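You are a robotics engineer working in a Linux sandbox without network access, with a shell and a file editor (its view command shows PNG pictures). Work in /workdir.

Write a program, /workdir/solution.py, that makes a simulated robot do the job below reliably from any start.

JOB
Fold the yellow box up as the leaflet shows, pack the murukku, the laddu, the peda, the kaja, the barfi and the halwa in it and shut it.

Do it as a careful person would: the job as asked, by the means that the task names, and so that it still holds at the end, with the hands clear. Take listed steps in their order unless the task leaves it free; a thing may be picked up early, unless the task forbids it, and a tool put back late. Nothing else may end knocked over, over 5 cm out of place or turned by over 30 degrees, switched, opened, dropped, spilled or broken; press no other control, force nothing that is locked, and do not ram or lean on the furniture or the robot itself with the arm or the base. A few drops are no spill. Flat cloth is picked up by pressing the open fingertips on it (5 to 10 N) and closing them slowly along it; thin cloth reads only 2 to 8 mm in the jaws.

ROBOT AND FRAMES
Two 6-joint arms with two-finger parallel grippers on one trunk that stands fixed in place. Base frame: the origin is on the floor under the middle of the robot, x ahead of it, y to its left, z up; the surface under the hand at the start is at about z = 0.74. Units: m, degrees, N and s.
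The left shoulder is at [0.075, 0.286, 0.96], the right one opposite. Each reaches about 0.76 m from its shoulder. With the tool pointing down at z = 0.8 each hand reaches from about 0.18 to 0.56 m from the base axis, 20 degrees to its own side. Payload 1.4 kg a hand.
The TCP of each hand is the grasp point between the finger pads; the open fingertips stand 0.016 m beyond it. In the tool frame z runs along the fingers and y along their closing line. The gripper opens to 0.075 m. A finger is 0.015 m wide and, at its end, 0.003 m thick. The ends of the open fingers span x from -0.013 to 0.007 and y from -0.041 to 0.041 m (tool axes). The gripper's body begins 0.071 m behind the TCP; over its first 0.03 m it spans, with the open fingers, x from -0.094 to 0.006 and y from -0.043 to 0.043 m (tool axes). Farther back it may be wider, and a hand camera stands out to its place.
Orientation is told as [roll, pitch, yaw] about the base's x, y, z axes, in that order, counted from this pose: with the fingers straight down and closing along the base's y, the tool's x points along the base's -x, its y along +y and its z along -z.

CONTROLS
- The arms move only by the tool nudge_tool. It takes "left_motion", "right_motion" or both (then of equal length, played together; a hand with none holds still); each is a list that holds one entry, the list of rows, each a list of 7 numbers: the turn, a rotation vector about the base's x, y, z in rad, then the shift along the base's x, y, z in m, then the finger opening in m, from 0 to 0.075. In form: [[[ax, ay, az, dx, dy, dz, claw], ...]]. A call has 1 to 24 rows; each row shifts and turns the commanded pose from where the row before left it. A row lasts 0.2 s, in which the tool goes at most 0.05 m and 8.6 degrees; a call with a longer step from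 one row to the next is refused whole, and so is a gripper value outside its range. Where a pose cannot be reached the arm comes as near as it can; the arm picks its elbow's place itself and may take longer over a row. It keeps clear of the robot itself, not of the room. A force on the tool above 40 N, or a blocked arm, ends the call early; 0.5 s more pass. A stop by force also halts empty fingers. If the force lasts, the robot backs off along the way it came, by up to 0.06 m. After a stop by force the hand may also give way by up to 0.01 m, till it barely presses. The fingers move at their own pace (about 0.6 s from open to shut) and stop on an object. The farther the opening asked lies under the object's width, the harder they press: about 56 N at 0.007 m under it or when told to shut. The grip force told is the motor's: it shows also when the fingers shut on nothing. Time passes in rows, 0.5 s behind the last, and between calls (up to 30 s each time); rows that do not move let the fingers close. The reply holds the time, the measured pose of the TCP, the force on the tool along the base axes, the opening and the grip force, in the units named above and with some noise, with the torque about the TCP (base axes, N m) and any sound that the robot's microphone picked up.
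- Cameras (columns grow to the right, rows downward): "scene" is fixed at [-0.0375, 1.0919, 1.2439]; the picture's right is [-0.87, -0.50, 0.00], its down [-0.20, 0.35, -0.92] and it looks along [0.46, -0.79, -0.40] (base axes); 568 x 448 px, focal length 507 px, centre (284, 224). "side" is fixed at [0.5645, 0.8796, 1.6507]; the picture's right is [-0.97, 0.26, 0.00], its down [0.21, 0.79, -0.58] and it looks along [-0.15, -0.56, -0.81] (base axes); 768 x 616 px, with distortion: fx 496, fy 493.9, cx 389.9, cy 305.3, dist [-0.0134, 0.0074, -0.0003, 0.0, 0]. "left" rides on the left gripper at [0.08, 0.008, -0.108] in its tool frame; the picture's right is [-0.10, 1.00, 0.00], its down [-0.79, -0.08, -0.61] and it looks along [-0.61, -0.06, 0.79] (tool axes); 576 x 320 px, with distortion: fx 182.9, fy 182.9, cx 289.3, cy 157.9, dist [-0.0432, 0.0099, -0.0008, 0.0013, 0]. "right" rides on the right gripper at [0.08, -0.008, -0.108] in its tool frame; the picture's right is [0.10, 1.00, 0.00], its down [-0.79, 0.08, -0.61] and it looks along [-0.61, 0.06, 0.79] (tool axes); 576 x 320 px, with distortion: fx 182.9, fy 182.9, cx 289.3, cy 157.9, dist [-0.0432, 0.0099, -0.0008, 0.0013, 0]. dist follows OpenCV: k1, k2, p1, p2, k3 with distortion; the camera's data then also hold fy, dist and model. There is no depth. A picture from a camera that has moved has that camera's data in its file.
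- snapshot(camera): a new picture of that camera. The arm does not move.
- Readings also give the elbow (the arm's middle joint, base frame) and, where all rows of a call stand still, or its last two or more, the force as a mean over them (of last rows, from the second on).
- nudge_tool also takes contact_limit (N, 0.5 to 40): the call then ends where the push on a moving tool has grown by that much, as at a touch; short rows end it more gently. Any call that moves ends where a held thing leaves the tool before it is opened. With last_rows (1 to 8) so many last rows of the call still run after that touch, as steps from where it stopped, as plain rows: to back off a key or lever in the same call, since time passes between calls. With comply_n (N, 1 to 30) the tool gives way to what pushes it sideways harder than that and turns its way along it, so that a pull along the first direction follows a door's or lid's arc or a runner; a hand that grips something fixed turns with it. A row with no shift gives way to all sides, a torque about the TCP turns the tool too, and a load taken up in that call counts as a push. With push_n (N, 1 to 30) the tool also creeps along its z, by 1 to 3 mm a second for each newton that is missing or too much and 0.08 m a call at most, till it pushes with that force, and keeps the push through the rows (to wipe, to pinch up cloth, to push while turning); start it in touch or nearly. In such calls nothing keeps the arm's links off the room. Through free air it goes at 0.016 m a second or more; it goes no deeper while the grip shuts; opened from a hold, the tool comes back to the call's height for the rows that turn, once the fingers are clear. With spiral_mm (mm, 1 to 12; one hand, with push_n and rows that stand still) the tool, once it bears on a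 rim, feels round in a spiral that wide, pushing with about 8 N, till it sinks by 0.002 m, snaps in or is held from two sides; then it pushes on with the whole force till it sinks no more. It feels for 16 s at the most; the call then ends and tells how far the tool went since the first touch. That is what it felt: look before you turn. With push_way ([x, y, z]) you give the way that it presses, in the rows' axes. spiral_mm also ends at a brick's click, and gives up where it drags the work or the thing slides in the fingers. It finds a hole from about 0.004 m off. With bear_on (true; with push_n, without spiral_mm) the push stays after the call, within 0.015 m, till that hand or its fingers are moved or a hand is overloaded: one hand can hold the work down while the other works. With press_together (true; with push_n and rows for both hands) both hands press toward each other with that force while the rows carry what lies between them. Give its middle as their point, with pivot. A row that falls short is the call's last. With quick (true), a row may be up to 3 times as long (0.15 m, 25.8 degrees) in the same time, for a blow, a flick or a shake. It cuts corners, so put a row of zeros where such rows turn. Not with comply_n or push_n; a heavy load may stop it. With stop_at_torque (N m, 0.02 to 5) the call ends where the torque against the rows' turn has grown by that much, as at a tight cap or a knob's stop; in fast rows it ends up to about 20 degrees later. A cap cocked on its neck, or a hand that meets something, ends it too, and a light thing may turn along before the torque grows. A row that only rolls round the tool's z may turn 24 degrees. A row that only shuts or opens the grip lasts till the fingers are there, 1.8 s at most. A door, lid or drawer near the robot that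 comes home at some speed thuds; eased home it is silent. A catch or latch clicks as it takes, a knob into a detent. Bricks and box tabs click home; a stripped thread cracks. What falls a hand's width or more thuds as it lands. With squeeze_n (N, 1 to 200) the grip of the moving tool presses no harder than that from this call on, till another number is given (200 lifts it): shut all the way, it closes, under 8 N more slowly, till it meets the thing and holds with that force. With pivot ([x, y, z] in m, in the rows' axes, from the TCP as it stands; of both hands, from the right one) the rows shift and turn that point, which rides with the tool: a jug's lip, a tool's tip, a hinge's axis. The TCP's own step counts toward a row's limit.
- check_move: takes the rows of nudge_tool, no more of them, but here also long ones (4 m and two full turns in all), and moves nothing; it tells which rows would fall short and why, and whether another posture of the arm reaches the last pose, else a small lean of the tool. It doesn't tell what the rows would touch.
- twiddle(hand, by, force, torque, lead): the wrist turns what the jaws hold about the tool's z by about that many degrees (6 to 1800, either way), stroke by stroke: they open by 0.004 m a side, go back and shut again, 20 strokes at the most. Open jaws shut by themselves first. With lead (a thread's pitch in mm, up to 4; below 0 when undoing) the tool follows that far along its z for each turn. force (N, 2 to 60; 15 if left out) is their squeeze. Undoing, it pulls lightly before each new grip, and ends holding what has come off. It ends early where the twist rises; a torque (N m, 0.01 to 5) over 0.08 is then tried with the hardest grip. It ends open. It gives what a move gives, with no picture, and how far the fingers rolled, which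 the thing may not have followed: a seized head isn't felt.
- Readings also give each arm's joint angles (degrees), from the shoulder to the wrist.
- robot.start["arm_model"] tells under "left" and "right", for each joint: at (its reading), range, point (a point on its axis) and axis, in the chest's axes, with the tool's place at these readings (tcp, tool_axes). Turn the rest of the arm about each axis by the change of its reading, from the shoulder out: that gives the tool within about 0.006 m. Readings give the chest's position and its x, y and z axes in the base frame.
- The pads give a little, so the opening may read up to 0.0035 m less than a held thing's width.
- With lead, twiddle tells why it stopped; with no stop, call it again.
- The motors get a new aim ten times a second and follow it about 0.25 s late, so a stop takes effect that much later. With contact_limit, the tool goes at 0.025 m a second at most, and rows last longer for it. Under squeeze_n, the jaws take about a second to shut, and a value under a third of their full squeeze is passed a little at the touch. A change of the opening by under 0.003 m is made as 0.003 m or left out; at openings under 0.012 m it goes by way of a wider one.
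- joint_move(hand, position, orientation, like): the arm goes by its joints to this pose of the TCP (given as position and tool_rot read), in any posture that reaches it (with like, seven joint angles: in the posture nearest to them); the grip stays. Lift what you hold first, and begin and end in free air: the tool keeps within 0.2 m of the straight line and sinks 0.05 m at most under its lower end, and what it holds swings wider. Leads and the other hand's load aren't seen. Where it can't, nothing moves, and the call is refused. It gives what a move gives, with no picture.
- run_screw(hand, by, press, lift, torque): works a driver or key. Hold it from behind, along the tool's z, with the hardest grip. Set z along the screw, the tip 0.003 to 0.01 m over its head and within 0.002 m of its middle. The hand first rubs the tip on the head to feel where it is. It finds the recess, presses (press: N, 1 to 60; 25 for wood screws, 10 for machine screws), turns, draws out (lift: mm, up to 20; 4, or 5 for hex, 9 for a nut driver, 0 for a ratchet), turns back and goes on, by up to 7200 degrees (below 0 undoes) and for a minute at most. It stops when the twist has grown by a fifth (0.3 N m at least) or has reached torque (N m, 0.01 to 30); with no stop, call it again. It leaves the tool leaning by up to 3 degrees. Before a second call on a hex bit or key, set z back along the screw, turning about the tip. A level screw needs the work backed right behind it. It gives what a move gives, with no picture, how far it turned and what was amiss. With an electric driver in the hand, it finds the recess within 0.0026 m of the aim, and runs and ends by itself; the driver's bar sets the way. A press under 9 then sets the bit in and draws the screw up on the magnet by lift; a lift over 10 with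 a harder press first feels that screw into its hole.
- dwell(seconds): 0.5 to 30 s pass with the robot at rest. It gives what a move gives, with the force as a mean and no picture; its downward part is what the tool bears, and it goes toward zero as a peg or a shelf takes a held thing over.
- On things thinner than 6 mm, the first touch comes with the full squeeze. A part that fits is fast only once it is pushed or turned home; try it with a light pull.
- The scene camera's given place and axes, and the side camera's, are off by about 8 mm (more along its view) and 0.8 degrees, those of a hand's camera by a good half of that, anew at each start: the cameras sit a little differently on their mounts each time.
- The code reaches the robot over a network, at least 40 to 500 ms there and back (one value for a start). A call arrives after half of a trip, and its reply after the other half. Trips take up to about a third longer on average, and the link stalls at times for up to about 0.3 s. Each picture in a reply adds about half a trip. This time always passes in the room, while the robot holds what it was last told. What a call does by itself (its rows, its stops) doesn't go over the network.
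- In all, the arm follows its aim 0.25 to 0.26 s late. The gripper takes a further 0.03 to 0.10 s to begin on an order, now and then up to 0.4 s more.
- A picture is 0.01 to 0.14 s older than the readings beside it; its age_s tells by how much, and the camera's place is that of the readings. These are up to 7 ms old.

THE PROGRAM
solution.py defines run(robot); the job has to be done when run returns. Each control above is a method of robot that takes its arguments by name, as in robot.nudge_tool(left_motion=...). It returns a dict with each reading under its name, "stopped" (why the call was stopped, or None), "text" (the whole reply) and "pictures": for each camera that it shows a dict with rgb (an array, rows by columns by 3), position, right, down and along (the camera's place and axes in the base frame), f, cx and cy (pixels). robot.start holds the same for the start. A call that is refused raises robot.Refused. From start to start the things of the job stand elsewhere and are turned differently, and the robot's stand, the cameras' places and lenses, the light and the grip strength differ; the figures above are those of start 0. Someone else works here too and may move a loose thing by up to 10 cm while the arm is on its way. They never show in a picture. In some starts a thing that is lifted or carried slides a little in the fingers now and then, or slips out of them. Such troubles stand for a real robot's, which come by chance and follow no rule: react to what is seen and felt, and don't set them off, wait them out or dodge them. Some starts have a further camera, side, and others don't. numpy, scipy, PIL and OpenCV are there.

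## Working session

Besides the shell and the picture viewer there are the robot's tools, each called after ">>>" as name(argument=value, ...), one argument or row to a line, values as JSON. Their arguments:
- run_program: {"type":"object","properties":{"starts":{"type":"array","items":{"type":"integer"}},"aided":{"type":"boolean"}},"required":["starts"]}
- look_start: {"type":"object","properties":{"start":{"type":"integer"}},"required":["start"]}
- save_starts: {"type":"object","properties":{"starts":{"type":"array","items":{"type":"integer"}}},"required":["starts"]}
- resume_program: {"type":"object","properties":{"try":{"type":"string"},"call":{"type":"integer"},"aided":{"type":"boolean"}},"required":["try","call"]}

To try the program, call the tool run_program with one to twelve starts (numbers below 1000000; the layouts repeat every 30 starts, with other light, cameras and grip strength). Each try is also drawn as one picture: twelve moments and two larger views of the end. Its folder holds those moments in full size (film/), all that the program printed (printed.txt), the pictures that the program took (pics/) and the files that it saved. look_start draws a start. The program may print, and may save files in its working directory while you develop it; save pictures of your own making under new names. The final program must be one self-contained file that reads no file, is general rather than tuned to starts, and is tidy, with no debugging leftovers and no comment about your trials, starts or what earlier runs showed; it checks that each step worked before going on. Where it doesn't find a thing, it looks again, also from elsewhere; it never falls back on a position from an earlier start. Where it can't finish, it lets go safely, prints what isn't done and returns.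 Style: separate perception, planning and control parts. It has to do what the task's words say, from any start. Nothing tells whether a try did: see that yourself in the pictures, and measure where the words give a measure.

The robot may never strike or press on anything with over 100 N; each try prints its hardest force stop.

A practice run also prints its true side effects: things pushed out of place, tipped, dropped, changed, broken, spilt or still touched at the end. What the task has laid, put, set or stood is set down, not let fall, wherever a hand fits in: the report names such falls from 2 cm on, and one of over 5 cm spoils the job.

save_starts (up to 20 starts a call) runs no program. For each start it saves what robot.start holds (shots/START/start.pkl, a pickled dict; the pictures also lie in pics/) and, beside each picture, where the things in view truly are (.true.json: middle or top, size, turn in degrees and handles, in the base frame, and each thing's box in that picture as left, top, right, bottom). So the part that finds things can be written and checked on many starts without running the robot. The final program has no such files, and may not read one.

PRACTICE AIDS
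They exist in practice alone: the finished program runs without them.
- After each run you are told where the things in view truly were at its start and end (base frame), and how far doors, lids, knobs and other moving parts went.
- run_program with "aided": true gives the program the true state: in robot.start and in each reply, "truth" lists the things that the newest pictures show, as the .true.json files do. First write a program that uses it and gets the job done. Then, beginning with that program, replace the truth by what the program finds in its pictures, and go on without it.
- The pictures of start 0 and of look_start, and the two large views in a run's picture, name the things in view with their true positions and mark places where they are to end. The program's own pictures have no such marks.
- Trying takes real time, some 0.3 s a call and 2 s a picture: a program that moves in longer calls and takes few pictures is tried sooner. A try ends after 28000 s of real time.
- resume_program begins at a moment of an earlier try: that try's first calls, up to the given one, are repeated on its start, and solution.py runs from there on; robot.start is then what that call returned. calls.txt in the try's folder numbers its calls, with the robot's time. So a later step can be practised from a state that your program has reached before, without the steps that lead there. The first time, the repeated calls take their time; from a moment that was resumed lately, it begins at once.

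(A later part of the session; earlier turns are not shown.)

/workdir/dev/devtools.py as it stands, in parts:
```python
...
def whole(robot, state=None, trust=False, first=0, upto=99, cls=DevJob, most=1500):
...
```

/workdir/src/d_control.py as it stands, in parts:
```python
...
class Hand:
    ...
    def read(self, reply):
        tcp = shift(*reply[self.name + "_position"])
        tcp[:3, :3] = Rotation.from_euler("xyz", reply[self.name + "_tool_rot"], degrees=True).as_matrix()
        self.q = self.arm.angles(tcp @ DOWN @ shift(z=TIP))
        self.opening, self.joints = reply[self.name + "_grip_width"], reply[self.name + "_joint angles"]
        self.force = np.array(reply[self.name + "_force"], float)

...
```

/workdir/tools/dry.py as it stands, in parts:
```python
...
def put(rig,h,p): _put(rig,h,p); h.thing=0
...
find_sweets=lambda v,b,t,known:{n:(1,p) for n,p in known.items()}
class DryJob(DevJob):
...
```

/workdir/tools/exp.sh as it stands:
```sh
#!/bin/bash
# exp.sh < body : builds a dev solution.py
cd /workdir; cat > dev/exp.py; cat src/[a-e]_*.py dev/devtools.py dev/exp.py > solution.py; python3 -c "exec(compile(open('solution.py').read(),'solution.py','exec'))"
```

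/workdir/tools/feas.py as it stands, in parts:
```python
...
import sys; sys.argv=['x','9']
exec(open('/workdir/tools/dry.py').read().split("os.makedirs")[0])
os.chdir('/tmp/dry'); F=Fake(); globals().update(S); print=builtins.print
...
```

```bash
cd /workdir && python3 - <<'P'
s=open('tools/dry.py').read()
if '_take' not in s:
    s=s.replace("find_sweets=lambda","_take=take_card\ndef take_card(rig,h,*a): h.thing=.003; _take(rig,h,*a); h.thing=0\ngather_sweets=lambda v,b,t,known,l:{n:(1,p) for n,p in known.items()}\nfind_sweets=lambda")
    open('tools/dry.py','w').write(s)
P
(timeout 280 python3 tools/dry.py 20 2>&1 | tail -8 | cut -c1-250) ; tail -3 /tmp/dry/20/log.txt | cut -c1-200; tools/exp.sh <<'E'
def run(robot): whole(robot, most=1100, trust=True)
E
```

```text
20 calls 351 t 804 cpu 74 348,247,2 365,236,0 420,224,0 365,224,0 468,224,0 340,184,0
#349 DONE press the lid home t=797 real=74 cpu=75
#350 bring l -50,196,210 e 0,0,0 F -1,-0,0 | 
#351 bring r -50,-564,210 e 0,0,0 F 0,-1,0 | 
```

>>> run_program(
  starts=[60,62,64,66,69,70,72,73,75,78,80,84],
  aided=true,
)

```text
start 60: the program ran to its end; ended at 1069 s after 503 calls; force stops 0; side effects: none; picture: runs/087_start60/film.png
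truly, at the start (base frame, m): yellow box middle [0.322, 0.145, 0.741], turned -96.0 degrees; murukku middle [0.346, -0.096, 0.753], turned -106.0 degrees; yellow box inside top [0.323, 0.144, 0.743], turned -96.0 degrees; laddu middle [0.344, -0.186, 0.761], turned -99.0 degrees; peda middle [0.432, -0.097, 0.753], turned -92.0 degrees; kaja middle [0.43, -0.187, 0.753], turned -85.0 degrees; barfi middle [0.518, -0.099, 0.753], turned -78.0 degrees; halwa middle [0.516, -0.189, 0.754], turned -71.0 degrees; yellow box right side middle [0.309, 0.023, 0.741], turned to 0.0 degrees (shut 90.0, open 0.0); pink tray middle [0.431, -0.142, 0.747], turned -91.0 degrees; yellow box front wall middle [0.21, 0.156, 0.741], turned to -0.0 degrees (shut 90.0, open 0.0); yellow box back wall middle [0.433, 0.133, 0.741], turned to -0.0 degrees (shut 90.0, open 0.0); yellow box wall top middle [0.181, 0.159, 0.741], turned to -0.0 degrees (shut 90.0, open 0.0); yellow box right front ear middle [0.197, 0.035, 0.741], turned to -0.0 degrees (shut 90.0, open 0.0); yellow box right back ear middle [0.42, 0.012, 0.741], turned to 0.0 degrees (shut 90.0, open 0.0); yellow box left side middle [0.334, 0.266, 0.741], turned to 0.0 degrees (shut 90.0, open 0.0)
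truly, at the end (base frame, m): yellow box middle [0.317, 0.097, 0.741], turned -92.0 degrees; murukku middle [0.36, 0.094, 0.752], turned -87.0 degrees; yellow box inside top [0.319, 0.096, 0.743], turned -92.0 degrees; peda middle [0.28, 0.151, 0.752], turned -60.0 degrees; kaja middle [0.349, 0.042, 0.752], turned -61.0 degrees; barfi middle [0.283, 0.093, 0.752], turned -34.0 degrees; halwa middle [0.353, 0.149, 0.753], turned -29.0 degrees; dishcloth middle [0.356, -0.447, 0.759], its own corners [[0.314, -0.424, 0.741], [0.311, -0.503, 0.747], [0.453, -0.494, 0.742], [0.5, -0.372, 0.741]], 27% lying open; yellow box left side middle [0.32, 0.193, 0.767], turned to 91.0 degrees (shut 90.0, open 0.0); yellow box left lid wing middle [0.323, 0.189, 0.769], turned to 88.1 degrees (shut 90.0, open 0.0); yellow box left front ear middle [0.236, 0.166, 0.767], turned to 89.6 degrees (shut 90.0, open 0.0); yellow box left back ear middle [0.402, 0.161, 0.767], turned to 89.6 degrees (shut 90.0, open 0.0); yellow box wall top middle [0.233, 0.099, 0.793], turned to 81.1 degrees (shut 90.0, open 0.0); yellow box lid middle [0.322, 0.096, 0.789], turned to 92.5 degrees (shut 90.0, open 0.0); yellow box inner wall middle [0.237, 0.099, 0.768], turned to 98.0 degrees (shut 90.0, open 0.0); yellow box lid flap middle [0.241, 0.099, 0.765], turned to 87.7 degrees (shut 90.0, open 0.0)
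truly, parts that move: yellow box right side turns from 90 (shut) to 0 (open) degrees: 0 at the start, 0 to 159.6 on the way, 90.4 at the end; yellow box front wall turns from 90 (shut) to 0 (open) degrees: -0 at the start, -0 to 90.6 on the way, 89.5 at the end; yellow box back wall turns from 90 (shut) to 0 (open) degrees: -0 at the start, -0 to 90.5 on the way, 89.5 at the end; yellow box wall top turns from 90 (shut) to 0 (open) degrees: -0 at the start, -0.6 to 97.5 on the way, 81.1 at the end; yellow box right front ear turns from 90 (shut) to 0 (open) degrees: -0 at the start, -73.4 to 156.4 on the way, 89.6 at the end; yellow box right back ear turns from 90 (shut) to 0 (open) degrees: 0 at the start, -73.4 to 172 on the way, 92.1 at the end; yellow box left side turns from 90 (shut) to 0 (open) degrees: 0 at the start, 0 to 158.5 on the way, 91 at the end; yellow box left front ear turns from 90 (shut) to 0 (open) degrees: -0 at the start, -69.9 to 164.8 on the way, 89.6 at the end
Trying again: the box is not where it was

start 62: the program ran to its end; ended at 1112 s after 525 calls; force stops 0; side effects: none; picture: runs/087_start62/film.png
truly, at the start (base frame, m): yellow box middle [0.44, 0.181, 0.741], turned -91.0 degrees; murukku middle [0.446, -0.048, 0.753], turned -103.0 degrees; yellow box inside top [0.442, 0.181, 0.743], turned -91.0 degrees; laddu middle [0.448, -0.138, 0.761], turned -96.0 degrees; peda middle [0.531, -0.045, 0.753], turned -89.0 degrees; kaja middle [0.534, -0.135, 0.753], turned -82.0 degrees; barfi middle [0.617, -0.043, 0.753], turned -75.0 degrees; halwa middle [0.62, -0.133, 0.754], turned -68.0 degrees; dishcloth middle [0.456, -0.397, 0.759], its own corners [[0.414, -0.374, 0.741], [0.411,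 -0.453, 0.747], [0.553, -0.444, 0.742], [0.6, -0.322, 0.741]], 27% lying open; yellow box wall top middle [0.299, 0.184, 0.741], turned to -0.0 degrees (shut 90.0, open 0.0); yellow box inner wall middle [0.271, 0.184, 0.741], turned to -0.0 degrees (shut 90.0, open 0.0); yellow box front wall middle [0.328, 0.183, 0.741], turned to -0.0 degrees (shut 90.0, open 0.0); yellow box right front ear middle [0.325, 0.061, 0.741], turned to -0.0 degrees (shut 90.0, open 0.0); yellow box left front ear middle [0.33, 0.305, 0.741], turned to -0.0 degrees (shut 90.0, open 0.0); yellow box right side middle [0.437, 0.058, 0.741], turned to 0.0 degrees (shut 90.0, open 0.0); yellow box left side middle [0.443, 0.303, 0.741], turned to 0.0 degrees (shut 90.0, open 0.0)
truly, at the end (base frame, m): yellow box middle [0.315, 0.15, 0.741], turned -93.0 degrees; murukku middle [0.354, 0.144, 0.752], turned -89.0 degrees; yellow box inside top [0.317, 0.149, 0.743], turned -93.0 degrees; laddu middle [0.347, 0.095, 0.76], turned -67.0 degrees; peda middle [0.284, 0.147, 0.752], turned -58.0 degrees; kaja middle [0.279, 0.097, 0.752], turned -82.0 degrees; barfi middle [0.357, 0.201, 0.752], turned -43.0 degrees; halwa middle [0.286, 0.203, 0.753], turned 16.0 degrees; yellow box left side middle [0.32, 0.246, 0.767], turned to 90.1 degrees (shut 90.0, open 0.0); yellow box left lid wing middle [0.323, 0.242, 0.769], turned to 88.0 degrees (shut 90.0, open 0.0); yellow box left front ear middle [0.235, 0.221, 0.767], turned to 89.6 degrees (shut 90.0, open 0.0); dishcloth middle [0.456, -0.397, 0.759], its own corners [[0.414, -0.374, 0.741], [0.411, -0.453, 0.747], [0.553, -0.444, 0.742], [0.6, -0.322, 0.741]], 27% lying open; yellow box left back ear middle [0.401, 0.213, 0.767],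 turned to 90.9 degrees (shut 90.0, open 0.0); yellow box wall top middle [0.231, 0.154, 0.793], turned to 79.7 degrees (shut 90.0, open 0.0); yellow box lid middle [0.321, 0.149, 0.789], turned to 93.7 degrees (shut 90.0, open 0.0); yellow box inner wall middle [0.235, 0.153, 0.769], turned to 99.4 degrees (shut 90.0, open 0.0)
truly, parts that move: yellow box wall top turns from 90 (shut) to 0 (open) degrees: -0 at the start, -0.6 to 96.9 on the way, 79.7 at the end; yellow box inner wall turns from 90 (shut) to 0 (open) degrees: -0 at the start, -0.5 to 109.2 on the way, 99.4 at the end; yellow box front wall turns from 90 (shut) to 0 (open) degrees: -0 at the start, -0 to 90.5 on the way, 89.5 at the end; yellow box right front ear turns from 90 (shut) to 0 (open) degrees: -0 at the start, -74.2 to 158.7 on the way, 89.6 at the end; yellow box left front ear turns from 90 (shut) to 0 (open) degrees: -0 at the start, -69 to 163.2 on the way, 89.6 at the end; yellow box right side turns from 90 (shut) to 0 (open) degrees: 0 at the start, 0 to 159.8 on the way, 90.1 at the end; yellow box left side turns from 90 (shut) to 0 (open) degrees: 0 at the start, 0 to 158.2 on the way, 90.1 at the end; yellow box back wall turns from 90 (shut) to 0 (open) degrees: -0 at the start, -0 to 90.5 on the way, 88.5 at the end

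start 64: the program ran to its end; ended at 1117 s after 497 calls; force stops 0; side effects: none; picture: runs/087_start64/film.png
truly, at the start (base frame, m): yellow box middle [0.367, 0.193, 0.741], turned -80.0 degrees; murukku middle [0.394, -0.044, 0.753], turned -106.0 degrees; yellow box inside top [0.369, 0.193, 0.743], turned -80.0 degrees; laddu middle [0.392, -0.134, 0.761], turned -99.0 degrees; peda middle [0.48, -0.046, 0.753], turned -92.0 degrees; kaja middle [0.478, -0.136, 0.753], turned -85.0 degrees; barfi middle [0.566, -0.048, 0.753], turned -78.0 degrees; halwa middle [0.564, -0.138, 0.754], turned -71.0 degrees; yellow box right front ear middle [0.279, 0.053, 0.741], turned to -0.0 degrees (shut 90.0, open 0.0); yellow box front wall middle [0.257, 0.173, 0.741], turned to -0.0 degrees (shut 90.0, open 0.0); yellow box right side middle [0.389, 0.073, 0.741], turned to 0.0 degrees (shut 90.0, open 0.0); yellow box wall top middle [0.228, 0.167, 0.741], turned to -0.0 degrees (shut 90.0, open 0.0); yellow box inner wall middle [0.2, 0.162, 0.741], turned to -0.0 degrees (shut 90.0, open 0.0); pink tray middle [0.479, -0.091, 0.747], turned -91.0 degrees; yellow box right back ear middle [0.499, 0.093, 0.741], turned to 0.0 degrees (shut 90.0, open 0.0); yellow box back wall middle [0.478, 0.213, 0.741], turned to -0.0 degrees (shut 90.0, open 0.0)
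truly, at the end (base frame, m): yellow box middle [0.339, 0.144, 0.741], turned -93.0 degrees; murukku middle [0.307, 0.147, 0.752], turned -92.0 degrees; yellow box inside top [0.341, 0.144, 0.743], turned -93.0 degrees; laddu middle [0.298, 0.093, 0.76], turned -66.0 degrees; peda middle [0.307, 0.204, 0.752], turned -60.0 degrees; kaja middle [0.513, -0.051, 0.753], turned -82.0 degrees; barfi middle [0.566, -0.048, 0.753], turned -78.0 degrees; halwa middle [0.383, 0.142, 0.753], turned -35.0 degrees; dishcloth middle [0.406, -0.397, 0.759], its own corners [[0.364, -0.374, 0.741], [0.361, -0.453, 0.747], [0.503, -0.444, 0.742], [0.55, -0.322, 0.741]], 27% lying open; yellow box left side middle [0.344, 0.24, 0.767], turned to 91.5 degrees (shut 90.0, open 0.0); yellow box left front ear middle [0.259, 0.214, 0.766], turned to 89.6 degrees (shut 90.0, open 0.0); yellow box left lid wing middle [0.509, 0.24, 0.849], turned to 53.3 degrees (shut 90.0, open 0.0); yellow box wall top middle [0.256, 0.148, 0.793], turned to 81.2 degrees (shut 90.0, open 0.0); yellow box left back ear middle [0.427, 0.207, 0.766], turned to 87.8 degrees (shut 90.0, open 0.0); yellow box inner wall middle [0.26, 0.148, 0.768], turned to 97.9 degrees (shut 90.0, open 0.0); yellow box front wall middle [0.253, 0.148, 0.767], turned to 89.5 degrees (shut 90.0, open 0.0)
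truly, parts that move: yellow box right front ear turns from 90 (shut) to 0 (open) degrees: -0 at the start, -62.6 to 158.9 on the way, 89.6 at the end; yellow box front wall turns from 90 (shut) to 0 (open) degrees: -0 at the start, -0 to 90.6 on the way, 89.5 at the end; yellow box right side turns from 90 (shut) to 0 (open) degrees: 0 at the start, 0 to 156.8 on the way, 91.5 at the end; yellow box wall top turns from 90 (shut) to 0 (open) degrees: -0 at the start, -0 to 99 on the way, 81.2 at the end; yellow box inner wall turns from 90 (shut) to 0 (open) degrees: -0 at the start, -0 to 112.5 on the way, 97.9 at the end; yellow box right back ear turns from 90 (shut) to 0 (open) degrees: 0 at the start, -62.5 to 154.2 on the way, 89.8 at the end; yellow box back wall turns from 90 (shut) to 0 (open) degrees: -0 at the start, -0 to 37.9 on the way, 35.4 at the end; yellow box left side turns from 90 (shut) to 0 (open) degrees: 0 at the start, 0 to 156.4 on the way, 91.5 at the end
Trying again: the fingers have missed the kaja
GAVE UP pack the sweets not in the box: kaja, barfi

start 66: the program ran to its end; ended at 1078 s after 517 calls; force stops 0; side effects: none; picture: runs/087_start66/film.png
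truly, at the start (base frame, m): yellow box middle [0.366, 0.212, 0.741], turned -106.0 degrees; murukku middle [0.344, -0.045, 0.753], turned -105.0 degrees; yellow box inside top [0.367, 0.211, 0.743], turned -106.0 degrees; laddu middle [0.344, -0.135, 0.761], turned -98.0 degrees; peda middle [0.43, -0.045, 0.753], turned -91.0 degrees; kaja middle [0.43, -0.135, 0.753], turned -84.0 degrees; barfi middle [0.516, -0.045, 0.753], turned -77.0 degrees; halwa middle [0.516, -0.135, 0.754], turned -70.0 degrees; pink tray middle [0.43, -0.09, 0.747], turned -90.0 degrees; yellow box right front ear middle [0.224, 0.126, 0.741], turned to -0.0 degrees (shut 90.0, open 0.0); yellow box right side middle [0.332, 0.094, 0.741], turned to 0.0 degrees (shut 90.0, open 0.0); dishcloth middle [0.356, -0.397, 0.759], its own corners [[0.314, -0.374, 0.741], [0.311, -0.453, 0.747], [0.453, -0.444, 0.742], [0.5, -0.322, 0.741]], 27% lying open; yellow box front wall middle [0.258, 0.243, 0.741], turned to -0.0 degrees (shut 90.0, open 0.0); yellow box wall top middle [0.23, 0.251, 0.741], turned to -0.0 degrees (shut 90.0, open 0.0); yellow box inner wall middle [0.203, 0.259, 0.741], turned to -0.0 degrees (shut 90.0, open 0.0); yellow box right back ear middle [0.439, 0.063, 0.741], turned to 0.0 degrees (shut 90.0, open 0.0)
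truly, at the end (base frame, m): yellow box middle [0.315, 0.131, 0.741], turned -94.0 degrees; murukku middle [0.358, 0.132, 0.752], turned -63.0 degrees; yellow box inside top [0.317, 0.13, 0.743], turned -94.0 degrees; laddu middle [0.277, 0.078, 0.76], turned -73.0 degrees; peda middle [0.357, 0.186, 0.752], turned -70.0 degrees; kaja middle [0.345, 0.075, 0.752], turned -67.0 degrees; barfi middle [0.285, 0.187, 0.752], turned -68.0 degrees; halwa middle [0.281, 0.135, 0.753], turned -30.0 degrees; dishcloth middle [0.356, -0.397, 0.759], its own corners [[0.314, -0.374, 0.741], [0.311, -0.453, 0.747], [0.453, -0.444, 0.742], [0.5, -0.322, 0.741]], 27% lying open; yellow box left side middle [0.321, 0.227, 0.767], turned to 90.0 degrees (shut 90.0, open 0.0); yellow box left lid wing middle [0.324, 0.223, 0.769], turned to 88.0 degrees (shut 90.0, open 0.0); yellow box left front ear middle [0.236, 0.203, 0.767], turned to 89.6 degrees (shut 90.0, open 0.0); yellow box left back ear middle [0.402, 0.193, 0.767], turned to 89.6 degrees (shut 90.0, open 0.0); yellow box wall top middle [0.231, 0.136, 0.793], turned to 81.9 degrees (shut 90.0, open 0.0); yellow box lid middle [0.32, 0.13, 0.789], turned to 93.0 degrees (shut 90.0, open 0.0); yellow box inner wall middle [0.235, 0.136, 0.768], turned to 97.3 degrees (shut 90.0, open 0.0)
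truly, parts that move: yellow box right front ear turns from 90 (shut) to 0 (open) degrees: -0 at the start, -71.4 to 158.9 on the way, 89.6 at the end; yellow box right side turns from 90 (shut) to 0 (open) degrees: 0 at the start, 0 to 159.2 on the way, 90.3 at the end; yellow box front wall turns from 90 (shut) to 0 (open) degrees: -0 at the start, -0 to 90.5 on the way, 89.5 at the end; yellow box wall top turns from 90 (shut) to 0 (open) degrees: -0 at the start, -0.5 to 98.8 on the way, 81.9 at the end; yellow box inner wall turns from 90 (shut) to 0 (open) degrees: -0 at the start, -0.4 to 110 on the way, 97.3 at the end; yellow box right back ear turns from 90 (shut) to 0 (open) degrees: 0 at the start, -71.4 to 161.9 on the way, 89.6 at the end; yellow box left side turns from 90 (shut) to 0 (open) degrees: 0 at the start, 0 to 157 on the way, 90 at the end; yellow box left front ear turns from 90 (shut) to 0 (open) degrees: -0 at the start, -64 to 162.6 on the way, 89.6 at the end

start 69: the program ran to its end; ended at 1078 s after 510 calls; force stops 0; side effects: none; picture: runs/087_start69/film.png
truly, at the start (base frame, m): yellow box middle [0.363, 0.128, 0.741], turned -82.0 degrees; murukku middle [0.351, -0.092, 0.753], turned -106.0 degrees; yellow box inside top [0.364, 0.128, 0.743], turned -82.0 degrees; laddu middle [0.349, -0.181, 0.761], turned -99.0 degrees; peda middle [0.437, -0.093, 0.753], turned -92.0 degrees; kaja middle [0.435, -0.183, 0.753], turned -85.0 degrees; barfi middle [0.523, -0.095, 0.753], turned -78.0 degrees; halwa middle [0.521, -0.185, 0.754], turned -71.0 degrees; yellow box front wall middle [0.251, 0.113, 0.741], turned to -0.0 degrees (shut 90.0, open 0.0); yellow box right side middle [0.379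, 0.006, 0.741], turned to 0.0 degrees (shut 90.0, open 0.0); yellow box right front ear middle [0.267, -0.008, 0.741], turned to -0.0 degrees (shut 90.0, open 0.0); yellow box wall top middle [0.223, 0.109, 0.741], turned to -0.0 degrees (shut 90.0, open 0.0); yellow box inner wall middle [0.195, 0.105, 0.741], turned to -0.0 degrees (shut 90.0, open 0.0); yellow box back wall middle [0.474, 0.142, 0.741], turned to -0.0 degrees (shut 90.0, open 0.0); yellow box right back ear middle [0.49, 0.021, 0.741], turned to 0.0 degrees (shut 90.0, open 0.0); yellow box left side middle [0.347, 0.249, 0.741], turned to 0.0 degrees (shut 90.0, open 0.0)
truly, at the end (base frame, m): yellow box middle [0.308, 0.108, 0.741], turned -91.0 degrees; murukku middle [0.348, 0.109, 0.752], turned -83.0 degrees; yellow box inside top [0.309, 0.108, 0.743], turned -91.0 degrees; laddu middle [0.344, 0.056, 0.76], turned -71.0 degrees; peda middle [0.274, 0.054, 0.752], turned -70.0 degrees; kaja middle [0.277, 0.164, 0.752], turned -61.0 degrees; barfi middle [0.28, 0.107, 0.752], turned -41.0 degrees; halwa middle [0.344, 0.164, 0.753], turned -27.0 degrees; dishcloth middle [0.356, -0.447, 0.759], its own corners [[0.314, -0.424, 0.741], [0.311, -0.503, 0.747], [0.453, -0.494, 0.742], [0.5, -0.372, 0.741]], 27% lying open; yellow box left side middle [0.308, 0.205, 0.767], turned to 90.3 degrees (shut 90.0, open 0.0); yellow box left lid wing middle [0.311, 0.201, 0.769], turned to 88.0 degrees (shut 90.0, open 0.0); yellow box left front ear middle [0.225, 0.176, 0.767], turned to 89.6 degrees (shut 90.0, open 0.0); yellow box left back ear middle [0.392, 0.175, 0.767], turned to 89.6 degrees (shut 90.0, open 0.0); yellow box wall top middle [0.224, 0.109, 0.793], turned to 80.3 degrees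 (shut 90.0, open 0.0); yellow box lid middle [0.313, 0.108, 0.789], turned to 92.9 degrees (shut 90.0, open 0.0); yellow box inner wall middle [0.228, 0.109, 0.769], turned to 98.8 degrees (shut 90.0, open 0.0)
truly, parts that move: yellow box front wall turns from 90 (shut) to 0 (open) degrees: -0 at the start, -0 to 90.5 on the way, 89.5 at the end; yellow box right side turns from 90 (shut) to 0 (open) degrees: 0 at the start, 0 to 158.6 on the way, 90.5 at the end; yellow box right front ear turns from 90 (shut) to 0 (open) degrees: -0 at the start, -69.4 to 158.1 on the way, 89.6 at the end; yellow box wall top turns from 90 (shut) to 0 (open) degrees: -0 at the start, -0 to 97.7 on the way, 80.3 at the end; yellow box inner wall turns from 90 (shut) to 0 (open) degrees: -0 at the start, -0 to 108.4 on the way, 98.8 at the end; yellow box back wall turns from 90 (shut) to 0 (open) degrees: -0 at the start, -0 to 90.5 on the way, 89.2 at the end; yellow box right back ear turns from 90 (shut) to 0 (open) degrees: 0 at the start, -69.4 to 153.4 on the way, 89.6 at the end; yellow box left side turns from 90 (shut) to 0 (open) degrees: 0 at the start, 0 to 156.4 on the way, 90.3 at the end
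Trying again: the fingers have missed the peda

start 70: the program ran to its end; ended at 1136 s after 562 calls; force stops 1, the hardest at 40 N; side effects: none; picture: runs/087_start70/film.png
truly, at the start (base frame, m): yellow box middle [0.339, 0.229, 0.741], turned -77.0 degrees; murukku middle [0.342, 0.001, 0.753], turned -99.0 degrees; yellow box inside top [0.341, 0.229, 0.743], turned -77.0 degrees; laddu middle [0.351, -0.088, 0.761], turned -92.0 degrees; peda middle [0.427, 0.01, 0.753], turned -85.0 degrees; kaja middle [0.436, -0.08, 0.753], turned -78.0 degrees; barfi middle [0.513, 0.018, 0.753], turned -71.0 degrees; halwa middle [0.522, -0.071, 0.754], turned -64.0 degrees; yellow box right side middle [0.366, 0.11, 0.741], turned to 0.0 degrees (shut 90.0, open 0.0); yellow box back wall middle [0.449, 0.254, 0.741], turned to -0.0 degrees (shut 90.0, open 0.0); yellow box right back ear middle [0.475, 0.134, 0.741], turned to 0.0 degrees (shut 90.0, open 0.0); dishcloth middle [0.356, -0.347, 0.759], its own corners [[0.315, -0.324, 0.741], [0.311, -0.403, 0.747], [0.453, -0.394, 0.742], [0.5, -0.271, 0.741]], 27% lying open; yellow box front wall middle [0.23, 0.205, 0.741], turned to -0.0 degrees (shut 90.0, open 0.0); yellow box right front ear middle [0.256, 0.085, 0.741], turned to -0.0 degrees (shut 90.0, open 0.0); yellow box wall top middle [0.202, 0.198, 0.741], turned to -0.0 degrees (shut 90.0, open 0.0); yellow box left side middle [0.313, 0.348, 0.741], turned to 0.0 degrees (shut 90.0, open 0.0)
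truly, at the end (base frame, m): yellow box middle [0.328, 0.203, 0.741], turned -95.0 degrees; murukku middle [0.297, 0.208, 0.752], turned -72.0 degrees; yellow box inside top [0.33, 0.203, 0.743], turned -95.0 degrees; laddu middle [0.302, 0.262, 0.76], turned -49.0 degrees; peda middle [0.368, 0.198, 0.752], turned -42.0 degrees; kaja middle [0.362, 0.152, 0.752], turned -67.0 degrees; barfi middle [0.375, 0.246, 0.752], turned -49.0 degrees; halwa middle [0.29, 0.148, 0.753], turned -33.0 degrees; yellow box left lid wing middle [0.338, 0.295, 0.769], turned to 88.0 degrees (shut 90.0, open 0.0); yellow box left side middle [0.336, 0.299, 0.767], turned to 90.0 degrees (shut 90.0, open 0.0); dishcloth middle [0.356, -0.347, 0.759], its own corners [[0.315, -0.324, 0.741], [0.311, -0.403, 0.747], [0.453, -0.394, 0.742], [0.5, -0.271, 0.741]], 27% lying open; yellow box left front ear middle [0.25, 0.277, 0.767], turned to 89.6 degrees (shut 90.0, open 0.0); yellow box wall top middle [0.245, 0.21, 0.793], turned to 80.1 degrees (shut 90.0, open 0.0); yellow box lid middle [0.333, 0.203, 0.789], turned to 92.1 degrees (shut 90.0, open 0.0); yellow box left back ear middle [0.417, 0.264, 0.767], turned to 89.8 degrees (shut 90.0, open 0.0); yellow box inner wall middle [0.248, 0.21, 0.769], turned to 98.9 degrees (shut 90.0, open 0.0)
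truly, parts that move: yellow box right side turns from 90 (shut) to 0 (open) degrees: 0 at the start, 0 to 158.9 on the way, 90 at the end; yellow box back wall turns from 90 (shut) to 0 (open) degrees: -0 at the start, -0 to 90.5 on the way, 90.2 at the end; yellow box right back ear turns from 90 (shut) to 0 (open) degrees: 0 at the start, -71.2 to 154.5 on the way, 89.7 at the end; yellow box front wall turns from 90 (shut) to 0 (open) degrees: -0 at the start, -0 to 90.5 on the way, 89.5 at the end; yellow box right front ear turns from 90 (shut) to 0 (open) degrees: -0 at the start, -71.2 to 154.6 on the way, 89.6 at the end; yellow box wall top turns from 90 (shut) to 0 (open) degrees: -0 at the start, -0.3 to 97.1 on the way, 80.1 at the end; yellow box left side turns from 90 (shut) to 0 (open) degrees: 0 at the start, 0 to 158.2 on the way, 90 at the end; yellow box left front ear turns from 90 (shut) to 0 (open) degrees: -0 at the start, -68.9 to 166.6 on the way, 89.6 at the end
Trying again: the hands have no room, wherever the box lies
Trying again: the hands have no room, wherever the box lies
Trying again: the hands have no room, wherever the box lies
Trying again: the hands have no room, wherever the box lies
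Trying again: the hands have no room, wherever the box lies
Trying again: stopped in row 13 (left hand): the force on the tool passed its limit at 40 N (the readings are from after the stop); the commanded pose is now the measured one
Trying again: the box is not where it was

start 72: the program ran to its end; ended at 1191 s after 523 calls; force stops 0; side effects: none; picture: runs/087_start72/film.png
truly, at the start (base frame, m): yellow box middle [0.322, 0.02, 0.741], turned -83.0 degrees; murukku middle [0.358, -0.198, 0.753], turned -102.0 degrees; yellow box inside top [0.323, 0.02, 0.743], turned -83.0 degrees; laddu middle [0.362, -0.288, 0.761], turned -95.0 degrees; peda middle [0.443, -0.194, 0.753], turned -88.0 degrees; kaja middle [0.448, -0.284, 0.753], turned -81.0 degrees; barfi middle [0.529, -0.189, 0.753], turned -74.0 degrees; halwa middle [0.534, -0.279, 0.754], turned -67.0 degrees; dishcloth middle [0.356, -0.547, 0.759], its own corners [[0.314, -0.524, 0.741], [0.311, -0.603, 0.747], [0.453, -0.594, 0.742], [0.5, -0.472, 0.741]], 27% lying open; yellow box front wall middle [0.21, 0.006, 0.741], turned to -0.0 degrees (shut 90.0, open 0.0); yellow box wall top middle [0.181, 0.003, 0.741], turned to -0.0 degrees (shut 90.0, open 0.0); yellow box left side middle [0.307, 0.141, 0.741], turned to 0.0 degrees (shut 90.0, open 0.0); yellow box inner wall middle [0.153, -0.001, 0.741], turned to -0.0 degrees (shut 90.0, open 0.0); yellow box left front ear middle [0.195, 0.127, 0.741], turned to -0.0 degrees (shut 90.0, open 0.0); yellow box right side middle [0.336, -0.101, 0.741], turned to 0.0 degrees (shut 90.0, open 0.0); yellow box right front ear middle [0.225, -0.115, 0.741], turned to -0.0 degrees (shut 90.0, open 0.0)
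truly, at the end (base frame, m): yellow box middle [0.335, 0.002, 0.741], turned -90.0 degrees; murukku middle [0.376, 0.005, 0.752], turned -78.0 degrees; yellow box inside top [0.337, 0.002, 0.743], turned -90.0 degrees; laddu middle [0.302, -0.048, 0.76], turned -51.0 degrees; peda middle [0.304, 0.006, 0.752], turned -31.0 degrees; kaja middle [0.378, -0.048, 0.752], turned -74.0 degrees; barfi middle [0.376, 0.057, 0.752], turned -23.0 degrees; halwa middle [0.306, 0.056, 0.753], turned -54.0 degrees; dishcloth middle [0.356, -0.547, 0.759], its own corners [[0.314, -0.524, 0.741], [0.311, -0.603, 0.747], [0.453, -0.594, 0.742], [0.5, -0.472, 0.741]], 27% lying open; pink tray middle [0.446, -0.239, 0.747], turned -87.0 degrees; yellow box left side middle [0.335, 0.098, 0.767], turned to 90.6 degrees (shut 90.0, open 0.0); yellow box left lid wing middle [0.337, 0.095, 0.769], turned to 88.0 degrees (shut 90.0, open 0.0); yellow box right side middle [0.336, -0.094, 0.767], turned to 90.1 degrees (shut 90.0, open 0.0); yellow box right lid wing middle [0.338, -0.09, 0.769], turned to 88.0 degrees (shut 90.0, open 0.0); yellow box left front ear middle [0.251, 0.069, 0.767], turned to 89.6 degrees (shut 90.0, open 0.0); yellow box right front ear middle [0.252, -0.065, 0.767], turned to 89.6 degrees (shut 90.0, open 0.0)
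truly, parts that move: yellow box front wall turns from 90 (shut) to 0 (open) degrees: -0 at the start, -0 to 90.6 on the way, 89.5 at the end; yellow box wall top turns from 90 (shut) to 0 (open) degrees: -0 at the start, -0 to 96 on the way, 80.1 at the end; yellow box left side turns from 90 (shut) to 0 (open) degrees: 0 at the start, 0 to 157.8 on the way, 90.6 at the end; yellow box inner wall turns from 90 (shut) to 0 (open) degrees: -0 at the start, -0 to 106.5 on the way, 99 at the end; yellow box left front ear turns from 90 (shut) to 0 (open) degrees: -0 at the start, -66.2 to 172 on the way, 89.6 at the end; yellow box right side turns from 90 (shut) to 0 (open) degrees: 0 at the start, 0 to 159.3 on the way, 90.1 at the end; yellow box right front ear turns from 90 (shut) to 0 (open) degrees: -0 at the start, -72.5 to 158.6 on the way, 89.6 at the end; yellow box left back ear turns from 90 (shut) to 0 (open) degrees: 0 at the start, -66.1 to 169 on the way, 89.6 at the end

start 73: the program ran to its end; ended at 1101 s after 527 calls; force stops 0; side effects: none; picture: runs/087_start73/film.png
truly, at the start (base frame, m): yellow box middle [0.382, 0.035, 0.741], turned -88.0 degrees; murukku middle [0.414, -0.193, 0.753], turned -103.0 degrees; yellow box inside top [0.384, 0.035, 0.743], turned -88.0 degrees; laddu middle [0.416, -0.283, 0.761], turned -96.0 degrees; peda middle [0.5, -0.19, 0.753], turned -89.0 degrees; kaja middle [0.502, -0.28, 0.753], turned -82.0 degrees; barfi middle [0.585, -0.188, 0.753], turned -75.0 degrees; halwa middle [0.588, -0.278, 0.754], turned -68.0 degrees; yellow box front wall middle [0.27, 0.03, 0.741], turned to -0.0 degrees (shut 90.0, open 0.0); yellow box wall top middle [0.241, 0.029, 0.741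], turned to -0.0 degrees (shut 90.0, open 0.0); yellow box inner wall middle [0.213, 0.028, 0.741], turned to -0.0 degrees (shut 90.0, open 0.0); yellow box left front ear middle [0.265, 0.152, 0.741], turned to -0.0 degrees (shut 90.0, open 0.0); yellow box right front ear middle [0.275, -0.092, 0.741], turned to -0.0 degrees (shut 90.0, open 0.0); yellow box right side middle [0.387, -0.087, 0.741], turned to 0.0 degrees (shut 90.0, open 0.0); yellow box left side middle [0.378, 0.157, 0.741], turned to 0.0 degrees (shut 90.0, open 0.0); pink tray middle [0.501, -0.235, 0.747], turned -88.0 degrees
truly, at the end (base frame, m): yellow box middle [0.311, 0.014, 0.741], turned -91.0 degrees; murukku middle [0.28, 0.022, 0.752], turned -69.0 degrees; yellow box inside top [0.313, 0.014, 0.743], turned -91.0 degrees; laddu middle [0.278, -0.036, 0.76], turned -50.0 degrees; peda middle [0.28, 0.069, 0.752], turned -48.0 degrees; kaja middle [0.353, -0.036, 0.752], turned -43.0 degrees; barfi middle [0.352, 0.071, 0.752], turned -37.0 degrees; halwa middle [0.353, 0.014, 0.753], turned -26.0 degrees; dishcloth middle [0.406, -0.546, 0.759], its own corners [[0.365, -0.524, 0.741], [0.361, -0.603, 0.747], [0.503, -0.594, 0.742], [0.55, -0.471, 0.741]], 27% lying open; yellow box left side middle [0.312, 0.11, 0.767], turned to 90.4 degrees (shut 90.0, open 0.0); yellow box left lid wing middle [0.314, 0.107, 0.769], turned to 88.0 degrees (shut 90.0, open 0.0); pink tray middle [0.501, -0.235, 0.747], turned -88.0 degrees; yellow box right side middle [0.31, -0.082, 0.767], turned to 90.0 degrees (shut 90.0, open 0.0); yellow box right lid wing middle [0.313, -0.079, 0.769], turned to 88.0 degrees (shut 90.0, open 0.0); yellow box left front ear middle [0.228, 0.082, 0.767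], turned to 89.6 degrees (shut 90.0, open 0.0); yellow box left back ear middle [0.395, 0.081, 0.767], turned to 89.6 degrees (shut 90.0, open 0.0)
truly, parts that move: yellow box front wall turns from 90 (shut) to 0 (open) degrees: -0 at the start, -0 to 90.7 on the way, 89.5 at the end; yellow box wall top turns from 90 (shut) to 0 (open) degrees: -0 at the start, -0 to 95.5 on the way, 80.2 at the end; yellow box inner wall turns from 90 (shut) to 0 (open) degrees: -0 at the start, -0 to 108.8 on the way, 98.9 at the end; yellow box left front ear turns from 90 (shut) to 0 (open) degrees: -0 at the start, -69.3 to 168.6 on the way, 89.6 at the end; yellow box right front ear turns from 90 (shut) to 0 (open) degrees: -0 at the start, -71.6 to 172 on the way, 89.6 at the end; yellow box right side turns from 90 (shut) to 0 (open) degrees: 0 at the start, 0 to 159 on the way, 90 at the end; yellow box left side turns from 90 (shut) to 0 (open) degrees: 0 at the start, 0 to 158.4 on the way, 90.4 at the end; yellow box left back ear turns from 90 (shut) to 0 (open) degrees: 0 at the start, -69.3 to 149.1 on the way, 89.6 at the end

start 75: the program ran to its end; ended at 1223 s after 590 calls; force stops 0; side effects: none; picture: runs/087_start75/film.png
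truly, at the start (base frame, m): yellow box middle [0.4, 0.052, 0.741], turned -78.0 degrees; murukku middle [0.444, -0.195, 0.753], turned -105.0 degrees; yellow box inside top [0.402, 0.052, 0.743], turned -78.0 degrees; laddu middle [0.444, -0.285, 0.761], turned -98.0 degrees; peda middle [0.53, -0.195, 0.753], turned -91.0 degrees; kaja middle [0.53, -0.285, 0.753], turned -84.0 degrees; barfi middle [0.616, -0.195, 0.753], turned -77.0 degrees; halwa middle [0.616, -0.285, 0.754], turned -70.0 degrees; yellow box wall top middle [0.262, 0.022, 0.741], turned to -0.0 degrees (shut 90.0, open 0.0); yellow box front wall middle [0.291, 0.028, 0.741], turned to -0.0 degrees (shut 90.0, open 0.0); yellow box inner wall middle [0.235, 0.016, 0.741], turned to -0.0 degrees (shut 90.0, open 0.0); yellow box right front ear middle [0.316, -0.091, 0.741], turned to -0.0 degrees (shut 90.0, open 0.0); yellow box left front ear middle [0.265, 0.148, 0.741], turned to -0.0 degrees (shut 90.0, open 0.0); yellow box right side middle [0.426, -0.067, 0.741], turned to 0.0 degrees (shut 90.0, open 0.0); yellow box left side middle [0.375, 0.171, 0.741], turned to 0.0 degrees (shut 90.0, open 0.0); pink tray middle [0.53, -0.24, 0.747], turned -90.0 degrees
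truly, at the end (base frame, m): yellow box middle [0.319, -0.011, 0.741], turned -91.0 degrees; murukku middle [0.286, -0.012, 0.752], turned -71.0 degrees; yellow box inside top [0.32, -0.011, 0.743], turned -91.0 degrees; peda middle [0.354, -0.012, 0.752], turned -82.0 degrees; kaja middle [0.358, -0.069, 0.752], turned -54.0 degrees; barfi middle [0.363, 0.039, 0.752], turned -41.0 degrees; halwa middle [0.29, 0.037, 0.753], turned 24.0 degrees; dishcloth middle [0.456, -0.546, 0.759], its own corners [[0.415, -0.524, 0.741], [0.411, -0.603, 0.747], [0.553, -0.594, 0.742], [0.6, -0.471, 0.741]], 27% lying open; yellow box right side middle [0.317, -0.107, 0.767], turned to 90.1 degrees (shut 90.0, open 0.0); yellow box right lid wing middle [0.319, -0.104, 0.769], turned to 88.0 degrees (shut 90.0, open 0.0); yellow box left side middle [0.321, 0.085, 0.767], turned to 90.8 degrees (shut 90.0, open 0.0); yellow box left lid wing middle [0.323, 0.082, 0.769], turned to 88.1 degrees (shut 90.0, open 0.0); pink tray middle [0.53, -0.24, 0.747], turned -90.0 degrees; yellow box right front ear middle [0.234, -0.077, 0.767], turned to 89.6 degrees (shut 90.0, open 0.0); yellow box left front ear middle [0.237, 0.057, 0.767], turned to 89.6 degrees (shut 90.0, open 0.0); yellow box right back ear middle [0.401, -0.081, 0.767], turned to 90.0 degrees (shut 90.0, open 0.0)
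truly, parts that move: yellow box wall top turns from 90 (shut) to 0 (open) degrees: -0 at the start, -0.4 to 98 on the way, 81.5 at the end; yellow box front wall turns from 90 (shut) to 0 (open) degrees: -0 at the start, -0.1 to 90.5 on the way, 89.5 at the end; yellow box inner wall turns from 90 (shut) to 0 (open) degrees: -0 at the start, -0.2 to 104 on the way, 97.6 at the end; yellow box right front ear turns from 90 (shut) to 0 (open) degrees: -0 at the start, -71.1 to 158.1 on the way, 89.6 at the end; yellow box left front ear turns from 90 (shut) to 0 (open) degrees: -0 at the start, -77.3 to 157.1 on the way, 89.6 at the end; yellow box right side turns from 90 (shut) to 0 (open) degrees: 0 at the start, 0 to 158.9 on the way, 90.1 at the end; yellow box left side turns from 90 (shut) to 0 (open) degrees: 0 at the start, 0 to 160.6 on the way, 90.8 at the end; yellow box left back ear turns from 90 (shut) to 0 (open) degrees: 0 at the start, -77.3 to 164.7 on the way, 89.7 at the end

start 78: the program ran to its end; ended at 152 s after 92 calls; force stops 0; side effects: none; picture: runs/087_start78/film.png
truly, at the start (base frame, m): yellow box middle [0.414, 0.252, 0.741], turned -95.0 degrees; murukku middle [0.414, 0.005, 0.753], turned -107.0 degrees; yellow box inside top [0.416, 0.252, 0.743], turned -95.0 degrees; laddu middle [0.41, -0.085, 0.761], turned -100.0 degrees; peda middle [0.5, 0.001, 0.753], turned -93.0 degrees; kaja middle [0.496, -0.089, 0.753], turned -86.0 degrees; barfi middle [0.585, -0.002, 0.753], turned -79.0 degrees; halwa middle [0.582, -0.092, 0.754], turned -72.0 degrees; yellow box right front ear middle [0.291, 0.141, 0.741], turned to -0.0 degrees (shut 90.0, open 0.0); yellow box right side middle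 [0.403, 0.13, 0.741], turned to 0.0 degrees (shut 90.0, open 0.0); yellow box front wall middle [0.302, 0.262, 0.741], turned to -0.0 degrees (shut 90.0, open 0.0); yellow box wall top middle [0.273, 0.265, 0.741], turned to -0.0 degrees (shut 90.0, open 0.0); yellow box inner wall middle [0.245, 0.268, 0.741], turned to -0.0 degrees (shut 90.0, open 0.0); yellow box right back ear middle [0.514, 0.12, 0.741], turned to 0.0 degrees (shut 90.0, open 0.0); yellow box back wall middle [0.526, 0.241, 0.741], turned to -0.0 degrees (shut 90.0, open 0.0); yellow box left front ear middle [0.313, 0.384, 0.741], turned to -0.0 degrees (shut 90.0, open 0.0)
truly, at the end (base frame, m): yellow box middle [0.413, 0.249, 0.742], turned -95.0 degrees; murukku middle [0.414, 0.005, 0.753], turned -107.0 degrees; yellow box inside top [0.415, 0.249, 0.743], turned -95.0 degrees; laddu middle [0.41, -0.085, 0.761], turned -100.0 degrees; peda middle [0.5, 0.001, 0.753], turned -93.0 degrees; kaja middle [0.496, -0.089, 0.753], turned -86.0 degrees; barfi middle [0.585, -0.002, 0.753], turned -79.0 degrees; halwa middle [0.582, -0.092, 0.754], turned -72.0 degrees; yellow box left front ear middle [0.312, 0.38, 0.742], turned to 0.0 degrees (shut 90.0, open 0.0); dishcloth middle [0.406, -0.346, 0.759], its own corners [[0.365, -0.324, 0.741], [0.361, -0.403, 0.747], [0.503, -0.394, 0.742], [0.55, -0.271, 0.741]], 27% lying open; yellow box wall top middle [0.273, 0.261, 0.742], turned to -0.0 degrees (shut 90.0, open 0.0); yellow box front wall middle [0.302, 0.258, 0.742], turned to 0.0 degrees (shut 90.0, open 0.0); yellow box inner wall middle [0.245, 0.263, 0.742], turned to -0.0 degrees (shut 90.0, open 0.0); yellow box left side middle [0.424, 0.371, 0.742], turned to -0.0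 degrees (shut 90.0, open 0.0); yellow box right front ear middle [0.291, 0.137, 0.742], turned to 0.1 degrees (shut 90.0, open 0.0); yellow box left back ear middle [0.535, 0.361, 0.742], turned to 0.0 degrees (shut 90.0, open 0.0)
truly, parts that move: yellow box right front ear turns from 90 (shut) to 0 (open) degrees: -0 at the start, -0 to 0.1 on the way, 0.1 at the end; yellow box right side turns from 90 (shut) to 0 (open) degrees: 0 at the start, 0 to 0 on the way, -0 at the end; yellow box front wall turns from 90 (shut) to 0 (open) degrees: -0 at the start, -0 to -0 on the way, 0 at the end; yellow box wall top turns from 90 (shut) to 0 (open) degrees: -0 at the start, -0 to -0 on the way, -0 at the end; yellow box inner wall turns from 90 (shut) to 0 (open) degrees: -0 at the start, -0 to -0 on the way, -0 at the end; yellow box right back ear turns from 90 (shut) to 0 (open) degrees: 0 at the start, 0 to 0 on the way, 0 at the end; yellow box back wall turns from 90 (shut) to 0 (open) degrees: -0 at the start, -0 to -0 on the way, -0 at the end; yellow box left front ear turns from 90 (shut) to 0 (open) degrees: -0 at the start, -0 to -0 on the way, 0 at the end
GAVE UP find the blank and the tray were not found

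start 80: the program ran to its end; ended at 1121 s after 542 calls; force stops 0; side effects: none; picture: runs/087_start80/film.png
truly, at the start (base frame, m): yellow box middle [0.348, 0.247, 0.741], turned -88.0 degrees; murukku middle [0.395, -0.01, 0.753], turned -96.0 degrees; yellow box inside top [0.349, 0.247, 0.743], turned -88.0 degrees; laddu middle [0.409, -0.098, 0.761], turned -89.0 degrees; peda middle [0.48, 0.004, 0.753], turned -82.0 degrees; kaja middle [0.494, -0.085, 0.753], turned -75.0 degrees; barfi middle [0.565, 0.018, 0.753], turned -68.0 degrees; halwa middle [0.579, -0.071, 0.754], turned -61.0 degrees; dishcloth middle [0.406, -0.347, 0.759], its own corners [[0.364, -0.324, 0.741], [0.361, -0.403, 0.747], [0.503, -0.394, 0.742], [0.55, -0.272, 0.741]], 27% lying open; yellow box right front ear middle [0.239, 0.122, 0.741], turned to -0.0 degrees (shut 90.0, open 0.0); yellow box right side middle [0.352, 0.125, 0.741], turned to 0.0 degrees (shut 90.0, open 0.0); yellow box front wall middle [0.235, 0.244, 0.741], turned to -0.0 degrees (shut 90.0, open 0.0); yellow box wall top middle [0.207, 0.243, 0.741], turned to -0.0 degrees (shut 90.0, open 0.0); yellow box inner wall middle [0.178, 0.242, 0.741], turned to -0.0 degrees (shut 90.0, open 0.0); yellow box right back ear middle [0.463, 0.129, 0.741], turned to 0.0 degrees (shut 90.0, open 0.0); yellow box back wall middle [0.46, 0.251, 0.741], turned to -0.0 degrees (shut 90.0, open 0.0)
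truly, at the end (base frame, m): yellow box middle [0.32, 0.198, 0.741], turned -95.0 degrees; murukku middle [0.292, 0.255, 0.752], turned -60.0 degrees; yellow box inside top [0.322, 0.198, 0.743], turned -95.0 degrees; laddu middle [0.364, 0.249, 0.76], turned -50.0 degrees; peda middle [0.353, 0.141, 0.752], turned -74.0 degrees; kaja middle [0.28, 0.147, 0.752], turned -82.0 degrees; barfi middle [0.364, 0.193, 0.752], turned -24.0 degrees; halwa middle [0.294, 0.198, 0.753], turned 14.0 degrees; yellow box left side middle [0.328, 0.295, 0.767], turned to 90.0 degrees (shut 90.0, open 0.0); yellow box left lid wing middle [0.33, 0.291, 0.769], turned to 88.0 degrees (shut 90.0, open 0.0); yellow box left front ear middle [0.242, 0.272, 0.767], turned to 89.6 degrees (shut 90.0, open 0.0); dishcloth middle [0.406, -0.347, 0.759], its own corners [[0.364, -0.324, 0.741], [0.361, -0.403, 0.747], [0.503, -0.394, 0.742], [0.55, -0.272, 0.741]], 27% lying open; yellow box wall top middle [0.237, 0.205, 0.793], turned to 80.8 degrees (shut 90.0, open 0.0); yellow box lid middle [0.325, 0.198, 0.789], turned to 92.0 degrees (shut 90.0, open 0.0); yellow box left back ear middle [0.409, 0.259, 0.767], turned to 89.8 degrees (shut 90.0, open 0.0); yellow box inner wall middle [0.241, 0.205, 0.768], turned to 98.3 degrees (shut 90.0, open 0.0)
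truly, parts that move: yellow box right front ear turns from 90 (shut) to 0 (open) degrees: -0 at the start, -61.5 to 166.7 on the way, 89.6 at the end; yellow box right side turns from 90 (shut) to 0 (open) degrees: 0 at the start, 0 to 156.4 on the way, 90 at the end; yellow box front wall turns from 90 (shut) to 0 (open) degrees: -0 at the start, -0 to 90.7 on the way, 89.5 at the end; yellow box wall top turns from 90 (shut) to 0 (open) degrees: -0 at the start, -0.5 to 99 on the way, 80.8 at the end; yellow box inner wall turns from 90 (shut) to 0 (open) degrees: -0 at the start, -0.3 to 108.6 on the way, 98.3 at the end; yellow box right back ear turns from 90 (shut) to 0 (open) degrees: 0 at the start, -61.5 to 158.4 on the way, 89.9 at the end; yellow box back wall turns from 90 (shut) to 0 (open) degrees: -0 at the start, -0 to 90.5 on the way, 90.3 at the end; yellow box left side turns from 90 (shut) to 0 (open) degrees: 0 at the start, 0 to 158.4 on the way, 90 at the end
Trying again: row 11 (row 11: the arm would meet the other arm; short by 0.008 m and 0.0 degrees)
Trying again: the fingers have missed the halwa

start 84: the program ran to its end; ended at 451 s after 191 calls; force stops 1, the hardest at 40 N; side effects: none; picture: runs/087_start84/film.png
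truly, at the start (base frame, m): yellow box middle [0.305, 0.247, 0.741], turned -80.0 degrees; murukku middle [0.362, 0.005, 0.753], turned -104.0 degrees; yellow box inside top [0.306, 0.248, 0.743], turned -80.0 degrees; laddu middle [0.363, -0.085, 0.761], turned -97.0 degrees; peda middle [0.448, 0.006, 0.753], turned -90.0 degrees; kaja middle [0.449, -0.084, 0.753], turned -83.0 degrees; barfi middle [0.534, 0.007, 0.753], turned -76.0 degrees; halwa middle [0.535, -0.083, 0.754], turned -69.0 degrees; yellow box right side middle [0.326, 0.127, 0.741], turned to 0.0 degrees (shut 90.0, open 0.0); yellow box right front ear middle [0.215, 0.108, 0.741], turned to -0.0 degrees (shut 90.0, open 0.0); yellow box right back ear middle [0.436, 0.147, 0.741], turned to 0.0 degrees (shut 90.0, open 0.0); yellow box front wall middle [0.194, 0.228, 0.741], turned to -0.0 degrees (shut 90.0, open 0.0); dishcloth middle [0.356, -0.347, 0.759], its own corners [[0.315, -0.324, 0.741], [0.311, -0.403, 0.747], [0.453, -0.394, 0.742], [0.5, -0.271, 0.741]], 27% lying open; yellow box wall top middle [0.166, 0.223, 0.741], turned to -0.0 degrees (shut 90.0, open 0.0); yellow box back wall middle [0.415, 0.267, 0.741], turned to -0.0 degrees (shut 90.0, open 0.0); yellow box inner wall middle [0.138, 0.218, 0.741], turned to -0.0 degrees (shut 90.0, open 0.0)
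truly, at the end (base frame, m): yellow box middle [0.373, 0.234, 0.742], turned -90.0 degrees; murukku middle [0.362, 0.005, 0.753], turned -104.0 degrees; yellow box inside top [0.375, 0.234, 0.743], turned -90.0 degrees; laddu middle [0.363, -0.085, 0.761], turned -97.0 degrees; peda middle [0.448, 0.006, 0.753], turned -90.0 degrees; kaja middle [0.449, -0.084, 0.753], turned -83.0 degrees; barfi middle [0.534, 0.007, 0.753], turned -76.0 degrees; halwa middle [0.535, -0.083, 0.754], turned -69.0 degrees; dishcloth middle [0.356, -0.347, 0.759], its own corners [[0.315, -0.324, 0.741], [0.311, -0.403, 0.747], [0.453, -0.394, 0.742], [0.5, -0.271, 0.741]], 27% lying open; yellow box left front ear middle [0.262, 0.357, 0.742], turned to 0.0 degrees (shut 90.0, open 0.0); yellow box left side middle [0.374, 0.357, 0.742], turned to 0.0 degrees (shut 90.0, open 0.0); yellow box front wall middle [0.261, 0.235, 0.742], turned to 0.1 degrees (shut 90.0, open 0.0); yellow box wall top middle [0.232, 0.235, 0.742], turned to -0.0 degrees (shut 90.0, open 0.0); yellow box inner wall middle [0.204, 0.235, 0.742], turned to -0.0 degrees (shut 90.0, open 0.0); yellow box left back ear middle [0.486, 0.356, 0.742], turned to 0.1 degrees (shut 90.0, open 0.0); yellow box back wall middle [0.486, 0.234, 0.741], turned to -0.0 degrees (shut 90.0, open 0.0)
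truly, parts that move: yellow box right side turns from 90 (shut) to 0 (open) degrees: 0 at the start, 0 to 8.9 on the way, 6.7 at the end; yellow box right front ear turns from 90 (shut) to 0 (open) degrees: -0 at the start, -0 to -0 on the way, 0 at the end; yellow box right back ear turns from 90 (shut) to 0 (open) degrees: 0 at the start, 0 to 0.1 on the way, 0.1 at the end; yellow box front wall turns from 90 (shut) to 0 (open) degrees: -0 at the start, -0 to 0.1 on the way, 0.1 at the end; yellow box wall top turns from 90 (shut) to 0 (open) degrees: -0 at the start, -0 to -0 on the way, -0 at the end; yellow box back wall turns from 90 (shut) to 0 (open) degrees: -0 at the start, -0 to -0 on the way, -0 at the end; yellow box inner wall turns from 90 (shut) to 0 (open) degrees: -0 at the start, -0 to -0 on the way, -0 at the end; yellow box left side turns from 90 (shut) to 0 (open) degrees: 0 at the start, 0 to 0 on the way, 0 at the end
Trying again: stopped in row 10 (left hand): the force on the tool passed its limit at 40 N (the readings are from after the stop); the commanded pose is now the measured one
GAVE UP raise the right side it did not work, though tried again and again
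```

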